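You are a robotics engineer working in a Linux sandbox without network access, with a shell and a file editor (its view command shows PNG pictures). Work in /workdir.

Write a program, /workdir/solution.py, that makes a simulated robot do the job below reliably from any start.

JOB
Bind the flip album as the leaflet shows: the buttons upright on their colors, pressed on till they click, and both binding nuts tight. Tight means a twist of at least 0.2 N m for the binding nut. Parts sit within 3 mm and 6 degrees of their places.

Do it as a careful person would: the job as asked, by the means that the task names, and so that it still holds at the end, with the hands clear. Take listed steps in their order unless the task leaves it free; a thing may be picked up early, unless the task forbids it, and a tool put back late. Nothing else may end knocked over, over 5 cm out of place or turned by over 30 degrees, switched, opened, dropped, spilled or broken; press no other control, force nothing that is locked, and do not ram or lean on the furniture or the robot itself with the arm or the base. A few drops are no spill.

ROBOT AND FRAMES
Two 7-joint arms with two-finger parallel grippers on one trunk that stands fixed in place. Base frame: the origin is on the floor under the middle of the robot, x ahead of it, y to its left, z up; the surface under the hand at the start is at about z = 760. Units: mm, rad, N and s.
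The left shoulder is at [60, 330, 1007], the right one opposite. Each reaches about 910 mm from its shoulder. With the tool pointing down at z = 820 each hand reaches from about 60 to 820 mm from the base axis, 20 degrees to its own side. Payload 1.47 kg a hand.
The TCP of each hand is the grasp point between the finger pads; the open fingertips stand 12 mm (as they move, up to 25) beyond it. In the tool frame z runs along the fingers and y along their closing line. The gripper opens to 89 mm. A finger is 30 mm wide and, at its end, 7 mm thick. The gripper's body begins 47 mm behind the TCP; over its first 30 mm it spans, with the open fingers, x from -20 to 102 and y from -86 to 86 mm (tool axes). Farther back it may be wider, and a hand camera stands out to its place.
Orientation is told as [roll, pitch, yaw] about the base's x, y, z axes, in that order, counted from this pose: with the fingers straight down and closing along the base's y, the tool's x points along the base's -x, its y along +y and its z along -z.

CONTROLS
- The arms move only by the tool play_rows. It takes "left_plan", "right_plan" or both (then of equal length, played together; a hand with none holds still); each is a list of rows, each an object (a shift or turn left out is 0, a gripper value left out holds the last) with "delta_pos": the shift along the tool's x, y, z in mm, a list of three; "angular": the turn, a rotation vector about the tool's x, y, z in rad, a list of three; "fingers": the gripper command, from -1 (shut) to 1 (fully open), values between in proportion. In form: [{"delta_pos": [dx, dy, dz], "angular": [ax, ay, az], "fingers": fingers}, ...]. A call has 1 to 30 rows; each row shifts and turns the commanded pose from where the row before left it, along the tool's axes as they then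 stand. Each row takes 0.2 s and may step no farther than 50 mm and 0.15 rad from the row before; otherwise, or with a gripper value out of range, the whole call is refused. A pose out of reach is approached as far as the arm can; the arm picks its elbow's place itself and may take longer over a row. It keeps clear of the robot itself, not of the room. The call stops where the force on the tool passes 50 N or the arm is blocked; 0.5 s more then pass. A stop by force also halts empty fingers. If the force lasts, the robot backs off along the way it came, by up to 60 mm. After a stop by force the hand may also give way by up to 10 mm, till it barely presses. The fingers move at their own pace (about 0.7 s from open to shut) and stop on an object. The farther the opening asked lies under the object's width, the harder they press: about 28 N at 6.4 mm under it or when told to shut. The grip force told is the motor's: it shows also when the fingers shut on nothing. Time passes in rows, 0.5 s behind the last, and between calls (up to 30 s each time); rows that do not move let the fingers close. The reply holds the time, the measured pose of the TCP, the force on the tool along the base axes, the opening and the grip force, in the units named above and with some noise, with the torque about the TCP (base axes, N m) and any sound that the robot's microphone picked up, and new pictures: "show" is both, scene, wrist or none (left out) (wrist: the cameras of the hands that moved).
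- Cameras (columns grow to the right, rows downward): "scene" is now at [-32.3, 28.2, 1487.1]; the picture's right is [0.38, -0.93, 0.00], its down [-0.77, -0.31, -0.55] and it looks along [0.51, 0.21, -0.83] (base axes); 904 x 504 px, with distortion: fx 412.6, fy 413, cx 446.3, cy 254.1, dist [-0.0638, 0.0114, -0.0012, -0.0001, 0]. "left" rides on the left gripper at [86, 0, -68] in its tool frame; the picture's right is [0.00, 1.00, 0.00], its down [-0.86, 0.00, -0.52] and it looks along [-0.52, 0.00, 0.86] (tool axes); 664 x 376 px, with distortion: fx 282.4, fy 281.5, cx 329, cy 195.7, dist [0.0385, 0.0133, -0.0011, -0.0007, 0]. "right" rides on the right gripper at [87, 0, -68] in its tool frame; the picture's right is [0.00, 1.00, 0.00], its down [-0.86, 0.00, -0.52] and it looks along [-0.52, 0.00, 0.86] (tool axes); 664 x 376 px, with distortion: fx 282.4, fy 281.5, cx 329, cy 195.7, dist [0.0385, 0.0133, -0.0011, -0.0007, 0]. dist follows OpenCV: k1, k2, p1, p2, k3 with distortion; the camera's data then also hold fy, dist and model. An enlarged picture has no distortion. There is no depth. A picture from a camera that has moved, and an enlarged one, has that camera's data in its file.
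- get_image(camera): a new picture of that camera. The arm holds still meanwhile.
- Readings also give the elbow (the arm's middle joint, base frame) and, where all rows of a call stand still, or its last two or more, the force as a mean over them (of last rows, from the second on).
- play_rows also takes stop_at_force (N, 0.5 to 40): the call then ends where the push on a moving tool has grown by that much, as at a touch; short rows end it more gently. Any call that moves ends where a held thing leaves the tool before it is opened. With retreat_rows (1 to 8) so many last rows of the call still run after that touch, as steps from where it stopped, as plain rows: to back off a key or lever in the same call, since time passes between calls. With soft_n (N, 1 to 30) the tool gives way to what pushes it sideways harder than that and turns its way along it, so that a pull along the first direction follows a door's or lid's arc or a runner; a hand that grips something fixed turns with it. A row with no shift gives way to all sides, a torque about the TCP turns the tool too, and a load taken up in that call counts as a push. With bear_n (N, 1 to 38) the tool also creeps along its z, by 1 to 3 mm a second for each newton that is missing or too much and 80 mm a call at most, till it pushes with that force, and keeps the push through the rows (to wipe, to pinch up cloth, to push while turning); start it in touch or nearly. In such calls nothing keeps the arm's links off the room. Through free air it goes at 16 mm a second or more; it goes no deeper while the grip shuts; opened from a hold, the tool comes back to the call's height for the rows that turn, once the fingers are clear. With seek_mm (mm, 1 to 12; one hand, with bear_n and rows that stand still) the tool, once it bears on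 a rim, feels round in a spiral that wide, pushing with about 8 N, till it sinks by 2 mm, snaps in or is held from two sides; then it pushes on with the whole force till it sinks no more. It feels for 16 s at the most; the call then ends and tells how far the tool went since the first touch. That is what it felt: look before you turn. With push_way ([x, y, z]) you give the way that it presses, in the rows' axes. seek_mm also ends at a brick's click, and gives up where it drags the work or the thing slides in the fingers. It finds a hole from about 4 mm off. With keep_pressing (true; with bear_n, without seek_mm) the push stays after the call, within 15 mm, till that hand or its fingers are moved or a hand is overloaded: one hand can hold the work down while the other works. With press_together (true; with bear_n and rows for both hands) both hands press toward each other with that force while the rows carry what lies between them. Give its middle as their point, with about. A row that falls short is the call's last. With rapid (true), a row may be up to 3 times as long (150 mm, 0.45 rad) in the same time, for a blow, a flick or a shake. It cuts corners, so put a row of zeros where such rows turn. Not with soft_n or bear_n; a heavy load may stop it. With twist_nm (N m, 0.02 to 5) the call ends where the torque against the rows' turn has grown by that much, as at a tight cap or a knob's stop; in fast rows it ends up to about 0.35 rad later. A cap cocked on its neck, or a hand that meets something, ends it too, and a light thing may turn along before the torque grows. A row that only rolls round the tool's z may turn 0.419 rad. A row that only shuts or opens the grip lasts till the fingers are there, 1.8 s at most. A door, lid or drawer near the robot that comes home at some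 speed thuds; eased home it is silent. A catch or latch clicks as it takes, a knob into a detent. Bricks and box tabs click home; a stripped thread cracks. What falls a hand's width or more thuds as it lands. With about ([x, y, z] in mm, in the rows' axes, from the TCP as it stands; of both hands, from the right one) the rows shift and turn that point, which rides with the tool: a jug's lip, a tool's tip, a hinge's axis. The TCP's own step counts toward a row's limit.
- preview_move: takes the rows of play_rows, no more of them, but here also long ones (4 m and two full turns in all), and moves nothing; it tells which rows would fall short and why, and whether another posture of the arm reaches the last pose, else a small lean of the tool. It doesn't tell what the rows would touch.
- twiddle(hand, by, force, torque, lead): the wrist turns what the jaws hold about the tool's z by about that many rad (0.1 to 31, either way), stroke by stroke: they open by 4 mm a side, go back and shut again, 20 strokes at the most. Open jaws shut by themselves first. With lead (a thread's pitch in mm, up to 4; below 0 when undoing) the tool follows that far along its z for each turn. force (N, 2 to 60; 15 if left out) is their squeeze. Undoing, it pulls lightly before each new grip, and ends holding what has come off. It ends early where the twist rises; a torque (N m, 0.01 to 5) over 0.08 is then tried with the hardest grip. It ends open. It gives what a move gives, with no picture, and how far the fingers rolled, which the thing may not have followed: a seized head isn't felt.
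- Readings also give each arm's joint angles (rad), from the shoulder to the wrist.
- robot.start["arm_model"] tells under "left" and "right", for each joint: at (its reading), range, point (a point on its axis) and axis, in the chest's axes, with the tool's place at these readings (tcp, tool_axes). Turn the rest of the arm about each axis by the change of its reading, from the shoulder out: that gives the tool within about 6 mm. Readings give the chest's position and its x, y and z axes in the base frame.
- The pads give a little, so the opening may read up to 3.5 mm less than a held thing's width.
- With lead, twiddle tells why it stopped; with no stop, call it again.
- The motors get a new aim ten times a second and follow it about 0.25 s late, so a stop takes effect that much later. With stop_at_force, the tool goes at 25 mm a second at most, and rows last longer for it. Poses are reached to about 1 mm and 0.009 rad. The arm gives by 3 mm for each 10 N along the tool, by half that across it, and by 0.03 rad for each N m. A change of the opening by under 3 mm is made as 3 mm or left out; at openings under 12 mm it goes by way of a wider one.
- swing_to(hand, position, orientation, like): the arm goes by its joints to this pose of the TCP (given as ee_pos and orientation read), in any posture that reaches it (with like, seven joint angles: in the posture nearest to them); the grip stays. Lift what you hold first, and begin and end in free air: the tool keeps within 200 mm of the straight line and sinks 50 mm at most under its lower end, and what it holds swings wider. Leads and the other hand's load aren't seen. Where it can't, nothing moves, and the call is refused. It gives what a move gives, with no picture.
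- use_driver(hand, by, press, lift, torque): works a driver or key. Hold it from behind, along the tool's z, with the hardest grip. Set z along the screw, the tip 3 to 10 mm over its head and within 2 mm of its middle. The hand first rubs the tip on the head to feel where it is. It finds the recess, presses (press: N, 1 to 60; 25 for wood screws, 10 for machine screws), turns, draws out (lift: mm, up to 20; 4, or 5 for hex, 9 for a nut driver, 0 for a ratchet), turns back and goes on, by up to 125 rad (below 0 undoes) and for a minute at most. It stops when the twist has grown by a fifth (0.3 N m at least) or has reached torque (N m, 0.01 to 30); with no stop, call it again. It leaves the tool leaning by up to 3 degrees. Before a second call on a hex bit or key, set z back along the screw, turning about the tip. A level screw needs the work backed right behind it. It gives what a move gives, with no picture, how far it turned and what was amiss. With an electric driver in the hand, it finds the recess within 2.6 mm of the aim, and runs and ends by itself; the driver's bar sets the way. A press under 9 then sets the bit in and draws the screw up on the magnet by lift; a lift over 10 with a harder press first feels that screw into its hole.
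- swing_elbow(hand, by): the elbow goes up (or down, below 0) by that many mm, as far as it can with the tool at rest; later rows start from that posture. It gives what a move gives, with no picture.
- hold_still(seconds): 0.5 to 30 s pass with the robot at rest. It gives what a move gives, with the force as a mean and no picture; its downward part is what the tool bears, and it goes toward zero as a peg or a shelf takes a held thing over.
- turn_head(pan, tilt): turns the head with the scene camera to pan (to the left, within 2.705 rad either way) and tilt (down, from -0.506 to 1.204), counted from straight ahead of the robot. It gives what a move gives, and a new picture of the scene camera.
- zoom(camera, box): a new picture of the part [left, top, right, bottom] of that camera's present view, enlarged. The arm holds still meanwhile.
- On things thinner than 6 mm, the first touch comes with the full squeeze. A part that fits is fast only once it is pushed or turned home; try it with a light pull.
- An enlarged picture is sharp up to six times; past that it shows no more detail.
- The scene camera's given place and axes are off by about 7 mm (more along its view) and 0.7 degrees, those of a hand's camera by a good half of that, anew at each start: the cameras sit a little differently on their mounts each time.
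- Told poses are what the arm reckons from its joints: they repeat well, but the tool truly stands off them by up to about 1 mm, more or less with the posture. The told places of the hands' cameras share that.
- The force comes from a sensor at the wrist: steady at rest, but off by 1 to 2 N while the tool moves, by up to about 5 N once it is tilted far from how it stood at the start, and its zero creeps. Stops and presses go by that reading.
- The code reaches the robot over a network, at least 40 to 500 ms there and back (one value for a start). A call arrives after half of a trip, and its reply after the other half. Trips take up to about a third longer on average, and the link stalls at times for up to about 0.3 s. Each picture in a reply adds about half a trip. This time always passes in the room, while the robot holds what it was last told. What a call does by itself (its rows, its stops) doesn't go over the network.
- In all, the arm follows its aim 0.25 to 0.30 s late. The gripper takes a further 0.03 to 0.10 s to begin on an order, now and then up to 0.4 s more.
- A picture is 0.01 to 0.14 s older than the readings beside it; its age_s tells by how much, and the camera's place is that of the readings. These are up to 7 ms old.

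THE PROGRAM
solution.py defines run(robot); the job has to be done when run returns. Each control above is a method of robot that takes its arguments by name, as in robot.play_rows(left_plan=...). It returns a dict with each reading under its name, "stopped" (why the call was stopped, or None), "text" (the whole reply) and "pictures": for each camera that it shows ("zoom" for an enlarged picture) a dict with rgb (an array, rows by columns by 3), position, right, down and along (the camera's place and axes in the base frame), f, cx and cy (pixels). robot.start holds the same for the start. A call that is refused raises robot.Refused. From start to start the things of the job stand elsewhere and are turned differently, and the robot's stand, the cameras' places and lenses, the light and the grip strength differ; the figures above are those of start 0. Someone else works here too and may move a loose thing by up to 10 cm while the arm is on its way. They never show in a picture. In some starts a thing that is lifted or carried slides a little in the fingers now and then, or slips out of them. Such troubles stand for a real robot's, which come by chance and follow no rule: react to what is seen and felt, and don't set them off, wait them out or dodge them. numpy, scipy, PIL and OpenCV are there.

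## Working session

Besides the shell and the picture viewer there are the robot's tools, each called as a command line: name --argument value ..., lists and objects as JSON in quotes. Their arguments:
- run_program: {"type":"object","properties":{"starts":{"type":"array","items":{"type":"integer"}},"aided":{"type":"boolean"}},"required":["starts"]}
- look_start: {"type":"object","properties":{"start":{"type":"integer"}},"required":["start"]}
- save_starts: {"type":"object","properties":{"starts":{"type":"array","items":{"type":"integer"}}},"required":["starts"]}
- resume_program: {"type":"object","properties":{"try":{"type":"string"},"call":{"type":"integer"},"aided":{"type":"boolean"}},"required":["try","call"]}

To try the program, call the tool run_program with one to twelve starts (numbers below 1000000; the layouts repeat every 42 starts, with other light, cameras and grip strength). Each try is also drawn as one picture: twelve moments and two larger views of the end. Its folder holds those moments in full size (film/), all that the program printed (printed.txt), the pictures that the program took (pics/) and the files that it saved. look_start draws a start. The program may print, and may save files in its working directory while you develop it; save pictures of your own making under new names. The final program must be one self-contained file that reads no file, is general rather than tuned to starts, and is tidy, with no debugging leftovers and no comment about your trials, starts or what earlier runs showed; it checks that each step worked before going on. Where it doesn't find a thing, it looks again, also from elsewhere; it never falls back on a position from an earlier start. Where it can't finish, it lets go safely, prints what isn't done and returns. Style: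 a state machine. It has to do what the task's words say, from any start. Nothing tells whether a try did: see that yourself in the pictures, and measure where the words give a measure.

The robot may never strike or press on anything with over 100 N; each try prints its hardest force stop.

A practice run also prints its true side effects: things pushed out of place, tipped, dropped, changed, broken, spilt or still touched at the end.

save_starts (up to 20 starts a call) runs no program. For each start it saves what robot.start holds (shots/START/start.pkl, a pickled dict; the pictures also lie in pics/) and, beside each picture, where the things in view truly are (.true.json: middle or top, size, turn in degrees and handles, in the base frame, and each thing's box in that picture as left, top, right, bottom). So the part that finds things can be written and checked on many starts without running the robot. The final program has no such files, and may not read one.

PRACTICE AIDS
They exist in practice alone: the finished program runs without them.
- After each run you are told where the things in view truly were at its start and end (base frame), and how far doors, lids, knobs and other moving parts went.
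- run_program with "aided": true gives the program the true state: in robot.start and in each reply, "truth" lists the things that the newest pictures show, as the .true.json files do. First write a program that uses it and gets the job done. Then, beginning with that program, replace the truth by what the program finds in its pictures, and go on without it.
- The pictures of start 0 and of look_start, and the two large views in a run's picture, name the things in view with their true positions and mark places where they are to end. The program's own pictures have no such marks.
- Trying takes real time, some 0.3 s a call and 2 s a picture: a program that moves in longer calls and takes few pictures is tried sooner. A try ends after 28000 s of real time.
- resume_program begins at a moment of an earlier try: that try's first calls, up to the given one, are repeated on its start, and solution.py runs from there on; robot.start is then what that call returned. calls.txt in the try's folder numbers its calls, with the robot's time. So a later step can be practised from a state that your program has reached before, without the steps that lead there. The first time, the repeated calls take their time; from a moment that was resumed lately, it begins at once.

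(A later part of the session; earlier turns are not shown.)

```bash
cd /workdir && cat dev/lg.sh; ls runs | tail -15; dev/lg.sh 059_start129 600 960 170 | head -150
```

```text
#!/bin/bash
# lg.sh run t0 t1 [width]
awk -v a=$2 -v b=$3 '$1>=a && $1<=b' /workdir/runs/$1/log.txt | sed 's/  */ /g; s/\[ /[/g; s/ \]/]/g; s/stopped in row \([0-9]*\) ([a-z]* hand): the force on the tool changed.*/TOUCH r\1/; s/ play / /; s/ (after call/ (c/' | cut -c1-${4:-190}
058_start104
058_start110
058_start111
059_start111
059_start112
059_start113
059_start126
059_start127
059_start128
059_start129
059_start130
059_start131
059_start132
059_start133
059_start134
 602.6 c311 l 11 26.9 [412.1 243.2 846.1] [0. -0.01 1.57] F [-4. 1.9 11.3] w 22.0 22.1 snap q [0.2 -0.2 0. 2.6 0. 0.7 -1.3] 
 603.7 c312 l 1 [411.6 243.7 846.7] [0. -0.01 1.57] F [0. 0.6 1.3] w 22.0 21.9 
 603.7 LET_GO step 11 (c 312)
 605.2 c313 l 1 [411.9 243.9 846.6] [0. -0.01 1.57] F [0.1 0.3 0.6] w 26.0 0.5 
 606.9 c314 l 4 [411.8 244.2 876.5] [0. -0.01 1.57] F [0.3 0. -0.2] w 26.0 0.0 
 606.9 CHECK step 11 (c 314)
 608.8 c315 l 5 [412.4 264.3 941.5] [0.01 -0.01 1.57] F [0. 0.1 -0.4] w 70.0 0.1 
 608.8 measure#65 ghost button 0.92 shift [-0.58 0.06 0.09] turn [-0.07 -0.11 0.2] [411.25 244.77 831.55] yaw 0.2 lean [-0.1 -0.1] | err [0.26 -0.24 0.55] true yaw -90.0 
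 608.8 CHOOSE step 12 (c 316)
 608.8 plan cat button left RELAY gap 6 w 22 G [-1.82 3.15 20.92] yaw -60.0 lean [-22.3 -12.9] tool [554.09 249.45 793.68] yaw 17.0 lean [7.9 -3.3] goal [505.57 169.81 77
 608.8 LOOK step 12 (c 316)
 614.2 c317 l 11 [543.8 264.9 887.6] [-0.13 -0.15 0.56] F [0.1 0.3 0.] w 70.0 0.1 q [0.2 0. -0.1 2.3 0. 0.6 -2.5] 
 614.2 measure#66 cat button 0.98 shift [0.01 -0.09 0.96] tilt 22 [549.77 250.51 773.87] yaw 78.2 lean [-0. 21.9] | err [-0.1 0.5 1.23] true yaw -13.0 tilt 22
 614.2 CHOOSE step 12 (c 318)
 614.2 plan cat button left DRAG gap 0 w 10.0 G [4.13 21.66 22.87] yaw -18.2 lean [-21.5 -4.5] tool [539.85 259.11 801.89] yaw 60.0 lean [-0. 0.] goal [525.45 275.38 776.
 614.2 DRAG step 12 (c 318)
 622.8 c319 l 8 [524.5 258.7 859.7] [0. 0.01 1.05] F [0.1 0.3 0.] w 10.0 0.1 
 625.9 c320 l 11 3.0 [540. 258.5 809.1] [0. 0.01 1.05] F [0.6 0.2 -0.2] w 10.0 0.1 q [0.3 0.3 -0.1 2.2 0.1 0.7 -2.] 
 628.7 c321 l 9 3.0 [540.3 258.5 801.2] [-0. 0. 1.05] F [0.3 0.1 0.6] w 10.4 0.1 TOUCH r9
 632.0 c322 l 12 [515.6 283.8 800.] [0. -0. 1.05] F [1.3 -0.1 2.] w 10.4 0.0 q [0.2 0.2 -0.1 2.3 0. 0.6 -2.] 
 633.5 c323 l 3 [515.4 283.8 819.4] [0. -0. 1.05] F [0.2 0.3 -0.2] w 10.0 0.1 
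 633.5 CHOOSE step 12 (c 323)
 633.5 plan cat button left BIND gap 12 w 22 G [2.99 -5.18 20.48] yaw -60.0 lean [-4. -2.3] tool [531.13 277.25 796.48] yaw 18.2 lean [1.4 -4.4] goal [411.83 216.71 831.4
 633.5 LOOK step 12 (c 323)
 635.7 c324 l 6 [542.2 286.3 884.9] [0. 0. 0.58] F [0.1 -0.1 0.1] w 70.4 0.1 
 635.7 measure#67 cat button 0.31 shift [-0.49 -5.6 20.23] tilt 69 [529.62 269.71 793.05] yaw -1.7 lean [1. 68.7] | err [-21.04 16.78 22.23] true yaw -18.0 tilt 26
 641.1 c326 l 12 [519.1 293.9 885.3] [-0. 0. 1.88] F [0.3 0.8 -0.6] w 70.4 0.1 q [0.2 0.1 -0.2 2.2 0. 0.9 -1.2] 
 641.1 measure#68 cat button 0.37 shift [10.03 2.03 7.27] tilt 89 [530.48 277.41 778.33] yaw 180.0 lean [-0. -89.4] | err [-10.52 24.41 9.27] true yaw -18.0 tilt 26
 641.1 !! SETBACK the cat button is not where it was seen
 641.1 RECOVER step 12 (c 327)
 641.1 SEARCH step 12 (c 327)
 648.7 c328 l 23 [484.8 255.3 954.2] [-0. -0. -1.57] F [0.3 0.6 -0.2] w 70.4 0.0 q [0.2 -0.1 -0. 2.2 -0. 1.1 1.7] 
 648.7 sightings#69 2 of 2 missing []
 648.7 cat button 0.97 [122.96 22.83 6.69] yaw 73.5 lean [0.1 26.5] tilt 26
 648.7 cat button 0.70 [-9.35 -3.23 61.7] yaw 64.5 lean [-85.7 41.] tilt 95
 656.0 c330 l 6 [535.8 235.6 886.6] [-0. 0. -2.09] F [0.2 0.4 -0.2] w 70.4 0.1 
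 656.0 measure#71 cat button 0.95 shift [-0.23 -0.52 0.21] tilt 26 [547.86 252.43 773.36] yaw 73.7 lean [0.1 26.2] | err [-0.35 -0.56 -0.12] true yaw -18.0 tilt 26
 656.0 CHOOSE step 12 (c 331)
 656.0 plan cat button left DRAG gap 0 w 10.0 G [-4.07 14.17 25.] yaw -43.7 lean [-25.2 -7.2] tool [545.65 252.43 802.29] yaw 30.0 lean [-0. 0.] goal [523.11 277.17 776.]
 656.0 DRAG step 12 (c 331)
 670.5 c332 l 29 [546.2 252.8 837.1] [0. 0. 0.52] F [0.5 0.4 -0.1] w 10.4 0.0 q [0.1 0.3 0.1 2.1 -0. 0.8 -2.4] 
 673.1 c333 l 8 3.0 [545.8 252.6 810.7] [0. 0. 0.53] F [-0.1 0.5 0.1] w 10.4 0.0 
 675.6 c334 l 8 3.0 [545.7 252.7 801.8] [0. 0. 0.53] F [0.3 0.6 -0.2] w 10.4 0.1 TOUCH r8
 678.9 c335 l 12 [522. 277.5 800.8] [-0. -0.01 0.53] F [2.2 -0.1 3.6] w 10.0 0.1 q [0. 0.2 0.1 2.3 -0. 0.6 -2.5] 
 680.4 c336 l 3 [520.3 277.1 818.1] [0. 0. 0.53] F [0.2 0.5 -0.2] w 10.4 0.1 
 680.4 CHOOSE step 12 (c 336)
 680.4 plan cat button left RELAY gap 6 w 22 G [5.66 -5.66 16.92] yaw -45.0 lean [0. 0.] tool [530.13 281.01 792.92] yaw 28.7 lean [0. 0.] goal [505.57 169.81 776.] yaw 9
 680.4 LOOK step 12 (c 336)
 683.8 c337 l 5 [541.7 287. 886.8] [-0. -0. 0.5] F [0.2 0.1 0.] w 70.4 0.0 
 683.8 measure#72 cat button 0.34 shift [2.51 0.73 18.3] tilt 69 [530.27 277.88 791.12] yaw 0.8 lean [0.3 68.6] | err [-17.38 18.9 19.3] true yaw -29.0 tilt 40
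 689.4 c339 l 14 [513. 294.8 886.7] [-0. -0. 2.07] F [0.1 0.2 0.1] w 70.4 0.0 q [0.1 0.1 0. 2.2 -0. 0.9 -1.] 
 689.4 measure#73 cat button 0.34 shift [12.62 6.82 5.01] tilt 88 [530.74 284.07 776.23] yaw 179.1 lean [-1.3 -87.5] | err [-7.27 25. 6.01] true yaw -29.0 tilt 40
 689.4 !! SETBACK the cat button is not where it was seen
 689.4 RECOVER step 12 (c 340)
 689.4 SEARCH step 12 (c 340)
 693.4 c341 l 6 [485.3 296.6 955.8] [-0. 0. 1.57] F [0.3 0.1 -0.1] w 70.4 0.0 
 693.4 sightings#74 2 of 2 missing []
 693.4 cat button 0.95 [121.06 29.17 7.43] yaw 66.8 lean [0.3 40.1] tilt 40
 693.4 cat button 0.70 [-11.89 -11.7 61.17] yaw 170.9 lean [-92.7 -129.4] tilt 159
 699.8 c343 l 6 [531.4 274.8 900.1] [-0. -0. 2.09] F [0.4 0.3 0.3] w 70.4 0.1 
 699.8 measure#76 cat button 0.97 shift [2.42 1.49 -8.72] tilt 41 [546.43 258.98 773.89] yaw 67.0 lean [-0.3 40.8] | err [0.16 -0.04 0.11] true yaw -29.0 tilt 40
 699.8 CHOOSE step 12 (c 344)
 699.8 plan cat button left RELAY gap 12 w 22 G [-12.01 12.01 13.24] yaw -45.0 lean [-30.4 -30.4] tool [544.43 249.81 804.03] yaw 16.6 lean [14.5 0.1] goal [505.57 169.81
 699.8 PICK step 12 (c 344)
 707.1 c345 l 17 [555.8 250.4 861.7] [0.24 -0.07 0.28] F [0.5 0.2 0.2] w 34.4 0.0 q [0.1 0.3 0.2 2. -0.4 1. -2.4] 
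 710.5 c346 l 12 3.0 [558.9 250.8 819.7] [0.24 -0.07 0.28] F [0.2 0.6 0.7] w 34.4 0.0 q [0.1 0.4 0.1 2. -0.4 0.9 -2.3] 
 713.0 c347 l 8 3.0 [552.2 250.3 812.2] [0.25 -0.07 0.28] F [0.3 0.7 0.2] w 34.4 0.0 
 715.5 c348 l 8 3.0 [544.8 250.3 803.5] [0.25 -0.07 0.28] F [0.4 0.5 0.3] w 34.4 0.0 
 717.1 c349 l 1 [544.7 250.5 802.4] [0.25 -0.07 0.28] F [0.2 0.5 0.1] w 15.6 0.1 
 718.4 c350 l 1 [544.7 250.5 802.4] [0.25 -0.07 0.28] F [0.3 0.4 0.3] w 34.4 0.0 
 718.4 !! SETBACK the fingers did not get hold of the cat button
 718.4 RECOVER step 12 (c 350)
 720.3 c351 l 5 [544.4 250.3 836.4] [0.25 -0.07 0.28] F [0. 0.7 -0.4] w 34.4 0.1 
 720.3 CHOOSE step 12 (c 351)
 720.3 plan cat button left RELAY gap 12 w 22 G [-12.01 12.01 13.24] yaw -45.0 lean [-30.4 -30.4] tool [544.43 249.81 804.03] yaw 16.6 lean [14.5 0.1] goal [505.57 169.81
 720.3 LOOK step 12 (c 351)
 723.5 c352 l 6 [561.7 267.2 900.6] [-0. 0. 0.55] F [0.1 -0.3 -0.2] w 70.4 0.1 
 723.5 measure#77 cat button 0.97 shift [-1.33 3.32 -8.9] tilt 40 [546.3 259.37 774.81] yaw 67.0 lean [-0. 40.4] | err [0.07 0.37 1.] true yaw -29.0 tilt 40
 723.5 CHOOSE step 12 (c 353)
 723.5 plan cat button left RELAY gap 6 w 22 G [-7.87 7.87 18.69] yaw -45.0 lean [-30.4 -30.4] tool [548.25 253.83 803.6] yaw 16.5 lean [14.8 -0.5] goal [505.57 169.81 77
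 723.5 PICK step 12 (c 353)
 728.5 c354 l 6 [557. 253.8 861.5] [0.25 -0.08 0.28] F [0.2 0.2 0.1] w 28.4 0.0 
 732.0 c355 l 13 3.0 [562.6 254.9 817.8] [0.25 -0.08 0.28] F [0.2 0.5 0.3] w 28.4 0.0 q [0.1 0.4 0.2 2. -0.4 0.9 -2.3] 
 734.7 c356 l 9 3.0 [557.1 254. 811.3] [0.24 -0.08 0.28] F [0.3 0.2 0.2] w 28.4 0.1 
 737.2 c357 l 8 3.0 [548.8 255.2 802.2] [0.24 -0.08 0.28] F [0.3 0.1 0.6] w 28.4 0.1 
 738.4 c358 l 1 [548.6 254.9 801.3] [0.24 -0.08 0.28] F [0.3 0.3 0.4] w 15.6 0.1 
 739.8 c359 l 1 [548.6 255. 801.4] [0.24 -0.08 0.28] F [0.3 0.6 0.3] w 28.4 0.0 
 739.8 !! SETBACK the fingers did not get hold of the cat button
 739.8 RECOVER step 12 (c 359)
 741.9 c360 l 6 [548.4 254.1 845.3] [0.24 -0.08 0.28] F [0.3 0.3 0.3] w 28.4 0.1 
 746.6 c361 l 19 [329.6 539.7 1059.3] [-0. 0. 1.8] F [0.3 0.5 0.] w 28.4 0.1 q [-0.4 -0.5 -0.2 2.2 -0.1 1.4 -1.9] 
 748.1 c362 swin l 0 [330.2 540.2 1060.3] [-0. 0. 1.8] F [0. 0.3 -0.6] w 28.4 0.0 
 753.9 c363 r 24 [396. -20.1 894.9] [-0. -0. -0.78] F [0.2 0.2 1.] w 88.8 0.0 q [0.5 0.1 0.2 2.2 -0. 0.9 -1.6] 
 755.0 c364 r 1 [396.1 -20.5 895.] [-0. -0. -0.78] F [0. 0.3 0.6] w 88.8 0.0 
 757.0 c366 r 1 [396.1 -20.5 894.9] [-0. -0. -0.77] F [0.2 0.2 0.8] w 50.0 0.0 
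 759.0 c368 r 1 [396.1 -20.5 894.9] [-0. -0. -0.77] F [0.2 0. 1.] w 20.0 0.0 
 759.0 CHOOSE step 12 (c 369)
 759.0 plan cat button left RELAY gap 6 w 22 G [-7.87 7.87 18.69] yaw -45.0 lean [-30.4 -30.4] tool [548.25 253.83 803.6] yaw 16.5 lean [14.8 -0.5] goal [505.57 169.81 77
 759.0 LOOK step 12 (c 369)
 766.4 c370 r 24 [330.9 -540.9 1060.] [-0. 0. -2.18] F [0.1 0.2 0.8] w 20.0 0.1 q [-0.2 -0.5 -0.4 2.2 -0.2 1.4 -1.4] 
 767.5 c371 swin r 0 [329.6 -539.8 1060.1] [-0. 0. -2.17] F [0.1 0.3 0.7] w 20.0 0.0 
 772.9 c372 l 18 [556.7 267.4 899.3] [0. -0. 0.55] F [0.1 0. -0.2] w 70.0 0.0 q [0.4 0.2 -0.3 2. 0.1 0.9 -2.5] 
 772.9 measure#78 cat button 0.97 shift [3.01 3.21 -8.67] tilt 34 [546.58 261.2 774.34] yaw 64.7 lean [0.1 34.] | err [-0.21 -0.79 0.19] true yaw -30.0 tilt 34
 772.9 CHOOSE step 12 (c 373)
 772.9 plan cat button left RELAY gap 6 w 22 G [-9.64 5.57 18.69] yaw -30.0 lean [-21.5 -37.2] tool [546.44 253.14 804.23] yaw 27.5 lean [22.9 -3.3] goal [505.57 169.81 7
 772.9 PICK step 12 (c 373)
 778.3 c374 l 6 [549.7 253.5 863.8] [0.33 -0.23 0.44] F [0. 0.4 -0.2] w 28.4 0.0 
 781.6 c375 l 12 3.0 [559.2 253. 820.9] [0.33 -0.23 0.45] F [-0.1 0.3 0.3] w 28.4 0.0 q [0.5 0.4 -0.3 2. -0.4 0.8 -2.1] 
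 784.3 c376 l 9 3.0 [554.2 253.3 813.1] [0.33 -0.23 0.45] F [0.5 1. 0.] w 28.4 0.1 
 786.8 c377 l 8 3.0 [546.8 253.7 803.1] [0.33 -0.23 0.43] F [0.5 0.3 -0.2] w 28.4 0.1 
 788.1 c378 l 1 [546.9 253.7 803.3] [0.33 -0.23 0.44] F [0.4 0.4 0.] w 14.4 0.0 
 789.4 c379 l 1 [546.9 253.8 803.3] [0.33 -0.23 0.44] F [0.4 0.4 -0.3] w 27.6 0.1 
 789.4 !! SETBACK the fingers did not get hold of the cat button
 789.4 RECOVER step 12 (c 379)
 791.3 c380 l 5 [546.1 253.2 838.9] [0.33 -0.23 0.43] F [0. 0.5 0.2] w 27.6 0.1 
 791.3 CHOOSE step 12 (c 380)
 791.3 plan cat button left DRAG gap 0 w 10.0 G [-8.3 17.6 23.89] yaw -34.7 lean [-30.7 -14.5] tool [540.81 259.5 814.3] yaw 30.0 lean [-0. -0.] goal [525.92 277.17 776.]
 791.3 LOOK step 12 (c 380)
 794.9 c381 l 6 [558.2 269. 900.6] [0. 0. 0.53] F [0.3 0.2 0.1] w 69.6 0.0 
 794.9 measure#79 cat button 0.98 shift [2.97 2.66 -9.43] tilt 33 [546.5 262.16 774.23] yaw 63.5 lean [0. 32.9] | err [-0.22 0.16 0.03] true yaw -31.0 tilt 33
 794.9 CHOOSE step 12 (c 382)
 794.9 plan cat button left DRAG gap 0 w 10.0 G [-8.4 16.89 24.11] yaw -33.5 lean [-29.5 -14.7] tool [540.77 260.54 814.27] yaw 30.0 lean [-0. -0.] goal [525.81 278.21 77
 794.9 DRAG step 12 (c 382)
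 800.6 c383 l 5 [540.2 260.6 834.7] [0. 0. 0.53] F [0.6 0.1 -0.5] w 10.0 0.0 
 803.2 c384 l 8 3.0 [540.3 260.7 821.9] [0. 0. 0.52] F [0.2 0.3 -0.1] w 10.0 0.1 
 805.9 c385 l 9 3.0 [540.5 260.4 811.] [0. 0. 0.52] F [0.5 0.4 -0.2] w 10.0 0.1 
 808.6 c386 l 9 [523.2 278.2 800.8] [0. -0. 0.53] F [1.5 -0.1 2.4] w 9.6 0.1 
 810.1 c387 l 3 [522.6 277.9 819.1] [0. 0. 0.53] F [0.2 0.6 -0.1] w 9.6 0.0 
 810.1 CHOOSE step 12 (c 387)
 810.1 plan cat button left RELAY gap 12 w 22 G [4.23 -4.23 20.48] yaw -45.0 lean [-3.2 -3.2] tool [531.48 280.11 796.48] yaw 18.5 lean [1.5 -4.3] goal [505.57 169.81 776
 810.1 LOOK step 12 (c 387)
 813.4 c388 l 5 [542.3 289.8 884.7] [0. 0. 0.58] F [0.3 0.3 -0.3] w 70.0 0.1 
 813.4 measure#80 cat button 0.35 shift [0.98 -0.71 16.15] tilt 70 [531.47 277.48 788.9] yaw 0.8 lean [0.3 69.6] | err [-19.21 17.5 18.15] true yaw -27.0 tilt 27
 818.6 c390 l 12 [519.1 297.6 885.9] [0. -0. 1.9] F [0.2 0. -0.2] w 70.0 0.0 q [0.4 0.1 -0.3 2.2 0. 0.9 -1.2] 
 818.6 measure#81 cat button 0.36 shift [9.54 0.41 10.98] tilt 91 [540.35 278.61 781.88] yaw -0.1 lean [0.1 91.2] | err [-10.65 18.62 12.98] true yaw -27.0 tilt 27
 818.6 !! SETBACK the cat button is not where it was seen
 818.6 RECOVER step 12 (c 391)
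 818.6 SEARCH step 12 (c 391)
 822.7 c392 l 6 [485.9 298.3 955.8] [0. 0. 1.57] F [0.4 0.5 -0.3] w 70.0 0.0 
 822.7 sightings#82 2 of 2 missing []
 822.7 cat button 0.97 [122.86 29.92 6.61] yaw 65.3 lean [0.5 27.4] tilt 27
 822.7 cat button 0.70 [-12.08 -14.04 60.53] yaw -149.7 lean [76.9 -136.7] tilt 157
 829.1 c394 l 6 [533.3 274.9 897.8] [-0. -0. 2.09] F [0.1 0.1 -0.1] w 70.0 0.0 
 829.1 measure#84 cat button 0.97 shift [2.61 1.5 -10.06] tilt 27 [547.89 259.52 773.38] yaw 65.6 lean [-0.3 27.1] | err [-0.39 -0.5 -0.07] true yaw -27.0 tilt 27
 829.1 CHOOSE step 12 (c 395)
 829.1 CHOOSE step 12 (c 395)
 829.1 LOOK step 12 (c 395)
 837.0 c396 l 3 [535.1 277. 888.1] [0. -0. 2.1] F [0.1 0.4 -0.1] w 70.0 0.0 
 837.0 measure#85 cat button 0.97 shift [-0.25 0.41 0.22] tilt 27 [547.64 259.93 773.6] yaw 65.6 lean [-0.2 27.1] | err [-0.64 -0.09 0.15] true yaw -27.0 tilt 27
 837.0 CHOOSE step 12 (c 397)
```

```bash
cd /workdir && cat src/70_job.py
```

```text
# ---------------------------------------------------------------- the job

TILES = (-315, -105, 105, 315)  # the places along the board of which the head takes enlarged pictures
CHART_HEIGHT = 11.0             # of the loose parts' tops over the board


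class Job:
    """The state machine. Each state returns the next one, or raises a Setback, which leads to recover."""

    def __init__(self, robot):
        self.link = Link(robot)
        self.hands = [Hand(self.link, 'left'), Hand(self.link, 'right')]  # the hand at work comes first
        self.bench = self.part = self.plan = None
        self.begin_step()

    @property
    def hand(self):
        return self.hands[0]

    def run(self):
        state = self.survey
        while state:
            try:
                state = state()
            except Setback as setback:
                print(f'Setback: {setback}.')
                self.setbacks += 1
                state = self.recover if self.setbacks <= MAX_SETBACKS else self.give_up

    # ------------------------------------------------------------ states

    def survey(self):
        """Finds the board and the parts with the head camera."""
        for hand in self.hands:
            hand.go(hand.rest_pose(), 40.0)
            hand.straighten()
        views, board = self.head_views()
        self.bench = Bench(levelled(board, BOARD_Z))
        for sighting in sightings(self.head_charts(views, board), self.bench.wanted(), self.bench.bound()):
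            _, part, view = sighting
            if len(part.kind.riser):
                self.bench.risers.append(Part(part.kind, view.slid(levelled(part.pose), RISER_Z + part.kind.depth)))
                self.bench.loose.append(self.bench.risers[-1])
            else:
                self.bench.loose.append(settled(sighting, self.bench.relief(), 11))
        return self.register

    def register(self):
        """Measures the album with a hand camera, and moves all that the head has found to match."""
        bench = self.bench
        sheet = bench.top_sheet()
        view = self.inspect(sheet, 40, np.pi / 2 + self.setbacks, 130)
        score, seen, _ = measure(view, sheet, 32 + 3 * self.setbacks, sheet.kind.yaws(0.07))
        if score < sheet.kind.least_score:
            raise Setback('the album does not show clearly')
        bench.move(view.slid(levelled(seen.pose), sheet.pose[2, 3]) @ np.linalg.inv(sheet.pose))
        bench.registered = True
        return self.choose

    def choose(self):
        """Plans how to get a part for the step at hand into the album."""
        bench = self.bench
        if bench.done == len(STEPS):
            return self.finish
        if self.relays > MAX_RELAYS:
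            return self.give_up
        if self.hand.wound and not any(part.seen_by for part in bench.loose):
            self.park()
        seat = bench.seat()
        parts = [part for part in bench.loose if part.kind is seat.kind]
        if not parts:
            return self.search
        parts = [part for part in parts if part not in bench.risers] or parts
        parts.sort(key=lambda part: (not part.seen_by, apart(part.pose, seat.pose)))
        self.plan = next(filter(None, self.plans(parts)), None)
        self.part = self.plan.part if self.plan else parts[0]
        if self.plan and self.plan.grasp.hand in self.part.seen_by:
            return self.drag if self.plan.way == 'drag' else self.pick
        if self.plan or not self.part.seen_by:
            return self.look
        if bench.wall == WALL_X:
            bench.wall, self.part.seen_by = WALL_X + WALL_GAPS, []
        elif bench.clutter:
            bench.clutter = []
        else:
            self.forget(self.part)
            raise Setback(f'there is no way to pick up the {seat.kind.name}')
        return self.choose

    def look(self):
        """Measures the chosen part from near by, with the hand that is to pick it up."""
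        part, first = self.part, heading(self.hand.pose)
        if self.plan:
            self.employ(self.plan.grasp.hand)
            first = heading(part.pose @ self.plan.grasp.tool)
        meant = self.hand
        if not self.examine(part, first):
            self.forget(part)
            raise Setback(f'the {part.kind.name} is not where it was seen')
        part.seen_by.append(meant)
        return self.choose

    def drag(self):
        """Drags a part into the open with a light touch of the fingertips."""
        part, grasp, goal, _ = self.plan
        self.employ(grasp.hand)
        hand, tool = self.hand, part.pose @ grasp.tool
        hand.travel(raised(tool, 20), self.bench.relief(), grasp.width)
        free = hand.push
        if hand.approach(tool, UP, (8, -4)) < 4:
            hand.ease(free + 1)
            hand.go(shifted(hand.aim, (goal[:3, 3] - part.pose[:3, 3]) * (1, 1, 0)), 3.0, bear_n=TOUCH + 1)
        part.pose, part.seen_by = goal, []
        self.relays, self.shunned = self.relays + 1, []
        self.withdraw()
        return self.choose

    def pick(self):
        part, grasp = self.plan.part, self.plan.grasp
        self.employ(grasp.hand)
        hand, seen = self.hand, shifted(part.pose, part.offset)
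        tool, up = seen @ grasp.tool, seen[:3, 2] if tilt_of(seen) < MOST_TOOL_TILT else UP
        for other in self.bench.loose:
            other.seen_by = []
        hand.travel(shifted(tool, 30 * up), self.bench.relief(), grasp.width + grasp.gap)
        free = hand.push
        grounded = self.bench.relief(without=[part]).room(moved(part.pose @ grasp.tool, hand.body(grasp.width))) < 1
        if hand.approach(tool, up, (22, 12, -3 if grounded else 0)) > 2.5 + grounded:
            self.bench.clutter.append(hand.fingertips())
            self.shunned.append(tool[:3, 1])
            raise Setback(f'the fingers met something over the {part.kind.name}')
        hand.ease(free)
        before = hand.pose
        hand.grip(grasp.width - SQUEEZE)
        if not hand.holds(grasp.width) or (hand.pose[:3, 3] - before[:3, 3]) @ up > 2:
            hand.grip(grasp.width + grasp.gap)
            self.shunned.append(tool[:3, 1])
            raise Setback(f'the fingers did not get hold of the {part.kind.name}')
        held = np.linalg.inv(hand.pose) @ seen
        centring = (np.linalg.inv(grasp.tool) - held)[1, 3]
        hand.load = Load(part.kind, shifted(held, (0, centring, 0)), grasp.width)
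        self.bench.loose.remove(part)
        hand.go(shifted(hand.aim, 12 * up), 6.0)
        return self.carry

    def carry(self):
        """Brings the part over its free spot, or over the album to where the marks show past it."""
        hand, bench, relief = self.hand, self.bench, self.bench.relief()
        tool = self.plan.goal @ self.plan.grasp.tool
        if self.plan.way == 'relay':
            hand.travel(raised(tool, 20), relief)
            return self.set_down
        tool = raised(tool, ALBUM_Z + POST_HEIGHT + CLEARANCE + hand.load.kind.depth - self.plan.goal[2, 3])
        marks = np.vstack([moved(mark, ring(FIELD_RADIUS, 8) if hand.load.kind in BUTTONS else [(0, 0, 0), (0, 0, -THREAD_LENGTH)])
                           for mark in bench.marks()])
        around = (shifted(tool, aside) for radius in span(0, 100, 5) for aside in ring(radius, 12))
        around = (T for T in around if hand.reaches(T) and not relief.overreach(moved(T, hand.body())))
        hand.travel(next(hand.sighting_poses(around, marks, 7 + min(self.setbacks, 5)), tool), relief)
        return self.align

    def unload(self):
        """Plans to set down the part that the hand holds."""
        planner = Planner(self.bench, self.hands, [], self.hand.carried)
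        plan = planner.relay([self.plan.grasp]) or planner.relay([self.plan.grasp], onward=False)
        if plan is None:
            raise Setback('there is no free spot')
        self.plan = plan
        return self.carry

    def set_down(self):
        hand, goal, free = self.hand, self.plan.goal, self.hand.push
        hand.approach(goal @ self.plan.grasp.tool, UP, (6, -3))
        hand.ease(free)
        kind = hand.release().kind
        height = self.bench.relief().room(moved(goal, kind.body))
        self.bench.loose.append(Part(kind, at_rest(kind, raised(goal, -height))))
        self.relays, self.shunned = self.relays + 1, []
        self.withdraw()
        return self.choose

    def align(self):
        """Measures how the part sits in the fingers, and where the album stands."""
        hand, kind = self.hand, self.hand.load.kind
        seen = measure_load(hand)
        if seen is not None:
            hand.load = hand.load._replace(pose=np.linalg.inv(hand.pose) @ seen)
        elif self.setbacks < 5:
            raise Setback(f'the {kind.name} does not show clearly in the fingers')
        self.plan = self.plan._replace(grasp=self.plan.grasp._replace(tool=np.linalg.inv(hand.load.pose)))
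        room = self.bench.relief().room(moved(self.seated_tool(), gripper_body(hand.load.width, hand.load.width)))
        if tool_tilt(self.plan.grasp.tool) > kind.seat_tilt + 0.15 or room < -kind.seat_drop - 4:
            return self.unload
        self.bench.album = find_album(hand, self.bench, 15 if self.setbacks > self.misses else 6)
        return self.insert

    def insert(self):
        """Lowers the part onto the posts or its peg till it rests."""
        hand, kind, tool = self.hand, self.hand.load.kind, self.seated_tool()
        if self.misses > 1:
            tool = shifted(tool, ring(1.0, 5)[2 * self.misses % 5])
        entry, rest = kind.heights(STEPS[self.bench.done].seat)
        hand.go(raised(tool, hand.pose[2, 3] - tool[2, 3]), 12.0)
        self.placing, free = True, hand.force
        highest, lowest = max(entry - 3, rest + 1.5 + 0.2 * self.misses), max(entry - 5, rest - 4)
        height = hand.approach(tool, UP, (entry + 6, entry + 2.5, lowest))
        for _ in range(2):
            if highest < height < entry + 2:
                aside = hand.coax(free)
                tool, self.bench.album = shifted(tool, aside), shifted(self.bench.album, aside)
                height = hand.approach(tool, UP, (lowest,))
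        if height > highest or (kind is NUT and height < rest - 3):
            self.misses += 1
            raise Setback(f'the {kind.name} did not go on')
        return self.press if kind in BUTTONS else self.start_nut if kind is NUT else self.slide

    def slide(self):
        """Leads the part down the posts, joggling it where it catches."""
        hand = self.hand
        home = raised(hand.aim, self.bench.seat().pose[2, 3] - hand.carried.pose[2, 3])
        height, width = hand.pose[2, 3] - home[2, 3], hand.load.width
        lowest = max(0, -self.bench.relief().room(moved(home, gripper_body(width, width))))
        for aside, force in zip([np.zeros(3)] * 2 + ring(0.7, 3), (TOUCH + 1, 6, 6, 6, PUSH)):
            if height > lowest + 3.5:
                height = hand.approach(shifted(home, aside), UP, [h for h in (3, -2) if h < height - 1], force)
        hand.ease()
        return self.let_go

    def press(self):
        """Presses the button on till it clicks, unless it has slid in the fingers since it was measured."""
        seen = measure_load(self.hand)
        if seen is not None and self.setbacks < 3:
            slip = np.linalg.inv(self.hand.carried.pose) @ seen
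            if np.hypot(*slip[:2, 3]) > 1.5 or abs(yaw_of(slip)) > 0.05 or tilt_of(slip) > 0.08:
                raise Setback('the button has slid in the fingers')
        self.press_down()
        return self.let_go

    def push(self):
        """Pushes a part that isn't quite home down with the fingertips."""
        hand, bench, seat = self.hand, self.bench, self.bench.seat()
        spot = moved(seat.pose, seat.kind.holes).mean(0) if len(seat.kind.holes) else seat.pose[:3, 3]
        tool = self.across_album(spot + UP * fingertip(TIP_OPENING))
        hand.travel(raised(tool, ALBUM_Z + POST_HEIGHT + CLEARANCE - spot[2]), bench.relief(plus=[seat]), TIP_OPENING)
        if seat.kind in BUTTONS:
            if hand.approach(tool, UP, (10, -1)) > -0.5:
                self.press_down()
        else:
            hand.approach(tool, UP, (4, -2), PUSH)
        self.withdraw()
        return self.check

    def swivel(self):
        """Turns a button upright on its peg, in strokes that are short enough for the gap between its neighbours."""
        hand, seat, width = self.hand, self.bench.seat(), 2 * Button.radius
        strokes = int(abs(self.skew) / 0.4) + 1
        tool = self.across_album(seat.pose[:3, 3] + UP * (fingertip(width) - 7))
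        first, last = (tool_at(tool[:3, 3], heading(tool) + share * self.skew / strokes) for share in (0.5, -0.5))
        hand.travel(raised(first, 20), self.bench.relief(plus=[seat]), width + 2 * RELEASE)
        if hand.approach(first, UP, (10, 0)) > 2.5:
            raise Setback('the fingers do not get round the button')
        for _ in range(strokes):
            hand.go(first)
            hand.grip(width - SQUEEZE)
            hand.go(last)
            hand.grip(width + RELEASE)
        self.withdraw()
        return self.check

    def start_nut(self):
        """Turns the nut about its post as far as the wrist goes, so that the thread takes it."""
        hand = self.hand
        hand.play(screwing(hand.aim, hand.carried.pose[:3, 3], hand.present_roll() + MAX_ROLL - 0.5, 0.14))
        hand.release()
        return self.tighten

    def tighten(self):
        """Runs the nut down with the fingertips, then turns it with the hardest grip till the twist is enough."""
        hand, seat, width = self.hand, self.bench.seat().pose, 2 * NUT.radius
        tool = tool_at(seat[:3, 3] + UP * (fingertip(width) - 5), hand.bearing(hand.pose) - np.pi)
        hand.travel(raised(tool, 25), self.bench.relief(plus=[Part(NUT, raised(seat, 7))]), width + 12)
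        if hand.approach(tool, UP, (0,)) > 3:
            raise Setback('the fingers do not get round the nut')
        for _ in range(3):
            hand.twiddle(NUT_RUN)
            hand.grip(width + 12)
            hand.go(tool)
            self.fast = hand.wrench(seat[:3, 3], width) >= LEAST_TWIST
            hand.grip(width + 12)
            if self.fast:
                break
            hand.go(tool)
        self.withdraw()
        return self.check

    def let_go(self):
        self.hand.release()
        self.withdraw()
        return self.check

    def check(self):
        """Looks whether the part sits in its place, and helps it there if it is on its way."""
        bench, kind = self.bench, self.bench.seat().kind
        _, rest = kind.heights(STEPS[bench.done].seat)
        score, miss = self.seating(rest)
        started = score >= kind.least_score - 0.15 and np.hypot(*miss[:2, 3]) < 4
        if started and kind.seated(miss) and (self.fast or not rest):
            self.skew = yaw_of(miss)
            if kind in BUTTONS and score >= kind.least_score and abs(self.skew) > MOST_SKEW:
                self.relays += 1
                return self.swivel if self.relays <= MAX_RELAYS else self.give_up
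            bench.done, bench.clutter, bench.wall = bench.done + 1, [], WALL_X
            self.begin_step()
            return self.choose
        if self.helps < 2 and (started or not (rest or self.helps)):
            self.helps += 1
            return self.tighten if kind is NUT else self.push
        if not (started and kind is NUT):
            self.placing, self.fast, self.helps, self.last_seen = False, False, 0, bench.seat()
        raise Setback(f'the {kind.name} is not in its place')

    def search(self):
        """Looks for a part that is missing for the step at hand, till a find stands a close look."""
        bench, kind, false = self.bench, self.bench.seat().kind, []
        lost, self.last_seen = self.last_seen, None
        for sighting in self.finds(lost, false):
            part = settled(sighting, bench.relief(), 4)
            if self.examine(part, heading(self.hand.pose)):
                bench.loose.append(part)
                return self.choose
            false.append(part)
        if not any(part.kind is kind for part in bench.loose):
            self.last_seen = lost
        bench.wall = WALL_X + WALL_GAPS
        self.setbacks += 2
        raise Setback(f'the {kind.name} is nowhere to be seen')

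    def recover(self):
        """Lifts the hand clear and takes the job up again, now and then with the other hand."""
        if self.bench is None:
            return self.survey
        hand = self.hand
        if hand.lost:
            self.last_seen, hand.lost = hand.lost, None
        self.withdraw()
        if hand.wound:
            self.park()
        if hand.load:
            self.placing = False
            return self.carry if self.setbacks % 4 else self.unload
        if self.placing:
            return self.check
        if self.setbacks % 5 == 4:
            self.employ(self.hands[1])
        return self.register if not self.bench.registered else self.search if self.last_seen else self.choose

    def give_up(self):
        """Sets down what the hand holds, if need be right where it is, and tells what is left undone."""
        hand = self.hand
        with suppress(Setback):
            for state in (self.withdraw, self.unload, self.carry, self.set_down) if hand.load else ():
                state()
        with suppress(Setback):
            if hand.load:
                hand.approach(raised(hand.aim, TABLE_Z - hand.pose[2, 3]), UP, (0,))
                hand.release()
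            if self.bench:
                self.withdraw()
                self.park()
        print('Not done:', ', '.join(step.kind.name for step in STEPS[self.bench.done if self.bench else 0:]))

    def finish(self):
        with suppress(Setback):
            self.park()
        print('The album is bound.')

    # ------------------------------------------------------------ what the states share

    def begin_step(self):
        self.setbacks = self.misses = self.helps = self.relays = 0
        self.shunned = []       # closing lines along which a grasp has failed
        self.placing = False    # whether the part may be in the album by now
        self.fast = False       # whether the button has been pressed on, or the nut turned tight
        self.skew = 0.0         # how far the part has shown to be turned in its place
        self.last_seen = None   # a part that has gone missing, as it was last seen

    def plans(self, parts):
        """Plans for these parts, the simplest first; the last resorts are to move a neighbour out of the
        way, and to drag the part, which comes first once several grasps have failed."""
        planners = [Planner(self.bench, self.hands, self.shunned, part) for part in parts]
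        part = parts[0]
        if len(self.shunned) > 2:
            yield planners[0].drag()
        for makeshift in (False, True):
            yield from (planner.direct(planner.part.pose, makeshift) for planner in planners)
            yield from (planner.relay(planner.grasps(planner.part.pose, makeshift)) for planner in planners)
        if part.seen_by:
            if not any(planners[0].grasps(part.pose, False)):
                yield from self.clearings(part, lambda planner: any(planner.grasps(part.pose, False)))
            yield planners[0].drag()
            yield from self.clearings(part, Planner.drag)

    def clearings(self, part, gets_on):
        """Plans that move a neighbour of a part away, if a planner gets on without it, or without all the nearest."""
        near = sorted(set(self.bench.loose) - {part}, key=lambda other: apart(part.pose, other.pose))[:3]
        for group in (*([other] for other in near), near):
            for other in group if gets_on(Planner(self.bench, self.hands, [], part, group)) else ():
                planner = Planner(self.bench, self.hands, self.shunned, other)
                yield planner.relay(planner.grasps(other.pose, False), onward=False, far_from=[part])

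    def seated_tool(self):
        """The tool's pose once the part that it holds is in its place."""
        seat, part = self.bench.seat().pose, self.hand.carried
        turn = min(part.kind.seat_turns, key=lambda turn: abs(wrapped(yaw_of(part.pose) - yaw_of(seat) - turn)))
        return seat @ level(0, 0, 0, turn) @ self.plan.grasp.tool

    def across_album(self, place):
        """The tool's pose at this place, with the fingers closing across the row of buttons."""
        tools = [tool_at(place, yaw_of(self.bench.album) + turn) for turn in ACROSS]
        return min(tools, key=lambda tool: abs(self.hand.roll(tool)) + 9 * (not self.hand.reaches(tool)))

    def press_down(self):
        """Presses straight down till something clicks or the push is as hard as a button can need."""
        hand, lowest = self.hand, self.bench.seat().pose[2, 3] + fingertip(self.hand.opening) - 12
        self.link.heard = ''
        for _ in range(4):
            hard = hand.go(raised(hand.aim, -8), 0.8, stop_at_force=PRESS - hand.push) or hand.push > PRESS - 5
            self.fast = 'snap' in self.link.heard or (hard and self.helps > 0)
            if hard or self.fast or hand.pose[2, 3] < lowest:
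                break
        hand.ease()

    def examine(self, part, first_heading):
        """Measures a loose part from near by. Returns whether it is there, and not one that is known already."""
        bench = self.bench
        twins = [other for other in bench.bound() + bench.loose if other.kind is part.kind and other is not part]
        headings, (x, y, z) = [first_heading, first_heading + np.pi / 2], part.pose[:3, 2]
        if not part.kind.round and abs(z) < 0.95:
            headings.insert(0, np.arctan2(-y * z, -x * z))  # the camera faces a part that leans
        with suppress(OutOfSight):
            for turn in headings:
                view = self.inspect(part, 22, turn)
                sighting = measure_loose(view, part)
                if sighting.score >= part.kind.least_score and not any(same_place(sighting.part, twin) for twin in twins):
                    bench.update(part, sighting)
                    bench.clutter.append(find_clutter(view, bench, part))
                    part.seen_by.append(self.hand)
                    return True
        return False

    def seating(self, highest):
        """How clearly the step's part shows in its place or up to so far over it, and its pose counted from that
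        place. Unless it clearly sits well, it is looked at from three sides."""
        fits = []
        for turn in (0, np.pi / 2, -np.pi / 2):
            view = self.inspect(self.bench.seat(), 12, heading(self.hand.pose) + turn)
            seat = self.bench.seat()
            higher = [raised(seat.pose, height) for height in span(0, highest, 3.5)[1:]]
            score, seen, _ = measure(view, seat, 4, seat.kind.yaws(np.pi if seat.kind.round else 0.05), higher)
            fits.append((score, np.linalg.inv(seat.pose) @ seen.pose))
            if score >= seat.kind.least_score and seat.kind.seated(fits[-1][1]):
                return fits[-1]
        return max(fits, key=lambda fit: fit[0])

    def forget(self, part):
        """Has a part searched for anew."""
        self.last_seen = part
        self.bench.loose.remove(part)

    def withdraw(self):
        """Lifts the hand straight up till it and its load are over everything near."""
        hand = self.hand
        room = self.bench.relief().room(moved(hand.pose, hand.body()), 8)
        if room < 2 * CLEARANCE:
            hand.go(raised(hand.aim, min(2 * CLEARANCE - room, 70)), 8.0)

    def park(self):
        hand = self.hand
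        if hand.wound or apart(hand.pose, hand.rest_pose()) > 20:
            with suppress(Setback):
                hand.travel(hand.rest_pose(), self.bench.relief())
            hand.straighten()

    def employ(self, hand):
        """Puts a hand to work while the other one rests."""
        if hand is not self.hand:
            self.park()
            self.hands.reverse()
            self.bench.album = levelled(self.bench.album, ALBUM_Z)  # each arm reckons heights a little differently
        if not hand.calibrated:
            place = moved(self.bench.board, (-30, np.clip(hand.shoulder[1] - self.bench.board[1, 3], -250, 0), 130))
            hand.travel(tool_at(place, hand.side * np.pi / 2 + 0.2 * self.setbacks), self.bench.relief())
            hand.calibrate()

    def inspect(self, part, margin, first_heading, distance=110):
        """A view of a part from near by, with the hand at work if that gets there."""
        relief, target = self.bench.relief(without=[part]), np.array([*part.middle[:2], part.body[:, 2].max()])
        for hand in list(self.hands):
            tool = next(viewpoints(hand, relief, target, first_heading, distance), None)
            if tool is not None:
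                self.employ(hand)
                hand.travel(tool, self.bench.relief(plus=[part]), LOOKING_OPENING)
                return hand.view_past(part.body[::7], margin)
        raise OutOfSight(f'no hand gets a view of the {part.kind.name}')

    def head_views(self):
        """Enlarged pictures along the board, and the board's pose as the head camera has it."""
        for turn in (None, (0.0, 0.95), (0.4, 0.95), (-0.4, 0.95)):
            reply = self.link.call('turn_head', pan=turn[0], tilt=turn[1]) if turn else self.link.call('get_image', camera='scene')
            wide = View(reply['pictures']['scene'])
            board = find_board(wide)
            if board is not None:
                views = [View(self.link.zoom('scene', wide.camera, moved(board, lattice([-150, 160], [y - 150, y + 150], [0]))))
                         for y in TILES]
                return views, fit_board(views, board)
        raise Setback('the board is not in sight')

    def head_charts(self, views, board):
        relief = self.bench.relief(without=self.bench.loose)
        for view in views:
            view.camera = self.bench.board @ np.linalg.inv(board) @ view.camera
        return [Chart(view, relief, (0, y, CHART_HEIGHT), (relief.wall + 6, 175)) for view, y in zip(views, TILES)]

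    def hand_charts(self, x, y, first_heading):
        """Charts of the ground round this place of the board, and of the album's top."""
        bench = self.bench
        margin, top = 70 if bench.seat().kind.round else 110, bench.top_sheet().pose[2, 3] - BOARD_Z
        view = self.inspect(Part(WASHER, bench.board @ level(x, y, 70)), margin, first_heading + np.pi * self.setbacks, 120)
        relief = bench.relief(without=bench.loose)
        return [Chart(view, relief, (x, y, CHART_HEIGHT), (170, 170)), Chart(view, relief, (0, 0, top + 6), (50, 80))]

    def finds(self, lost, false):
        """Sightings of what may be the missing part, other than the false ones: round the place where it was
        last seen, from the head, and all along the board."""
        bench, near = self.bench, []
        wanted = Counter({bench.seat().kind: 2})

        def known():
            return bench.bound() + bench.loose + false

        for turn in ACROSS if lost else ():
            x, y, _ = moved(np.linalg.inv(bench.board), lost.middle)
            charts = self.hand_charts(np.clip(x, -60, 60), np.clip(y, -400, 400), turn)
            yield from sightings(charts, wanted, known())
            if not lost.kind.round:
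                yield from find_fallen(charts[0], lost, known(), 0)
                near.append(charts[0])
        for chart in near if bench.seat().kind in SHEETS else ():
            yield from find_fallen(chart, lost, known(), np.pi)
        self.park()
        yield from sightings(self.head_charts(*self.head_views()), wanted, known())
        for y in span(-360, 360, 120):
            yield from sightings(self.hand_charts(0, y, np.pi / 2), wanted, known())


def run(robot):
    Job(robot).run()
```

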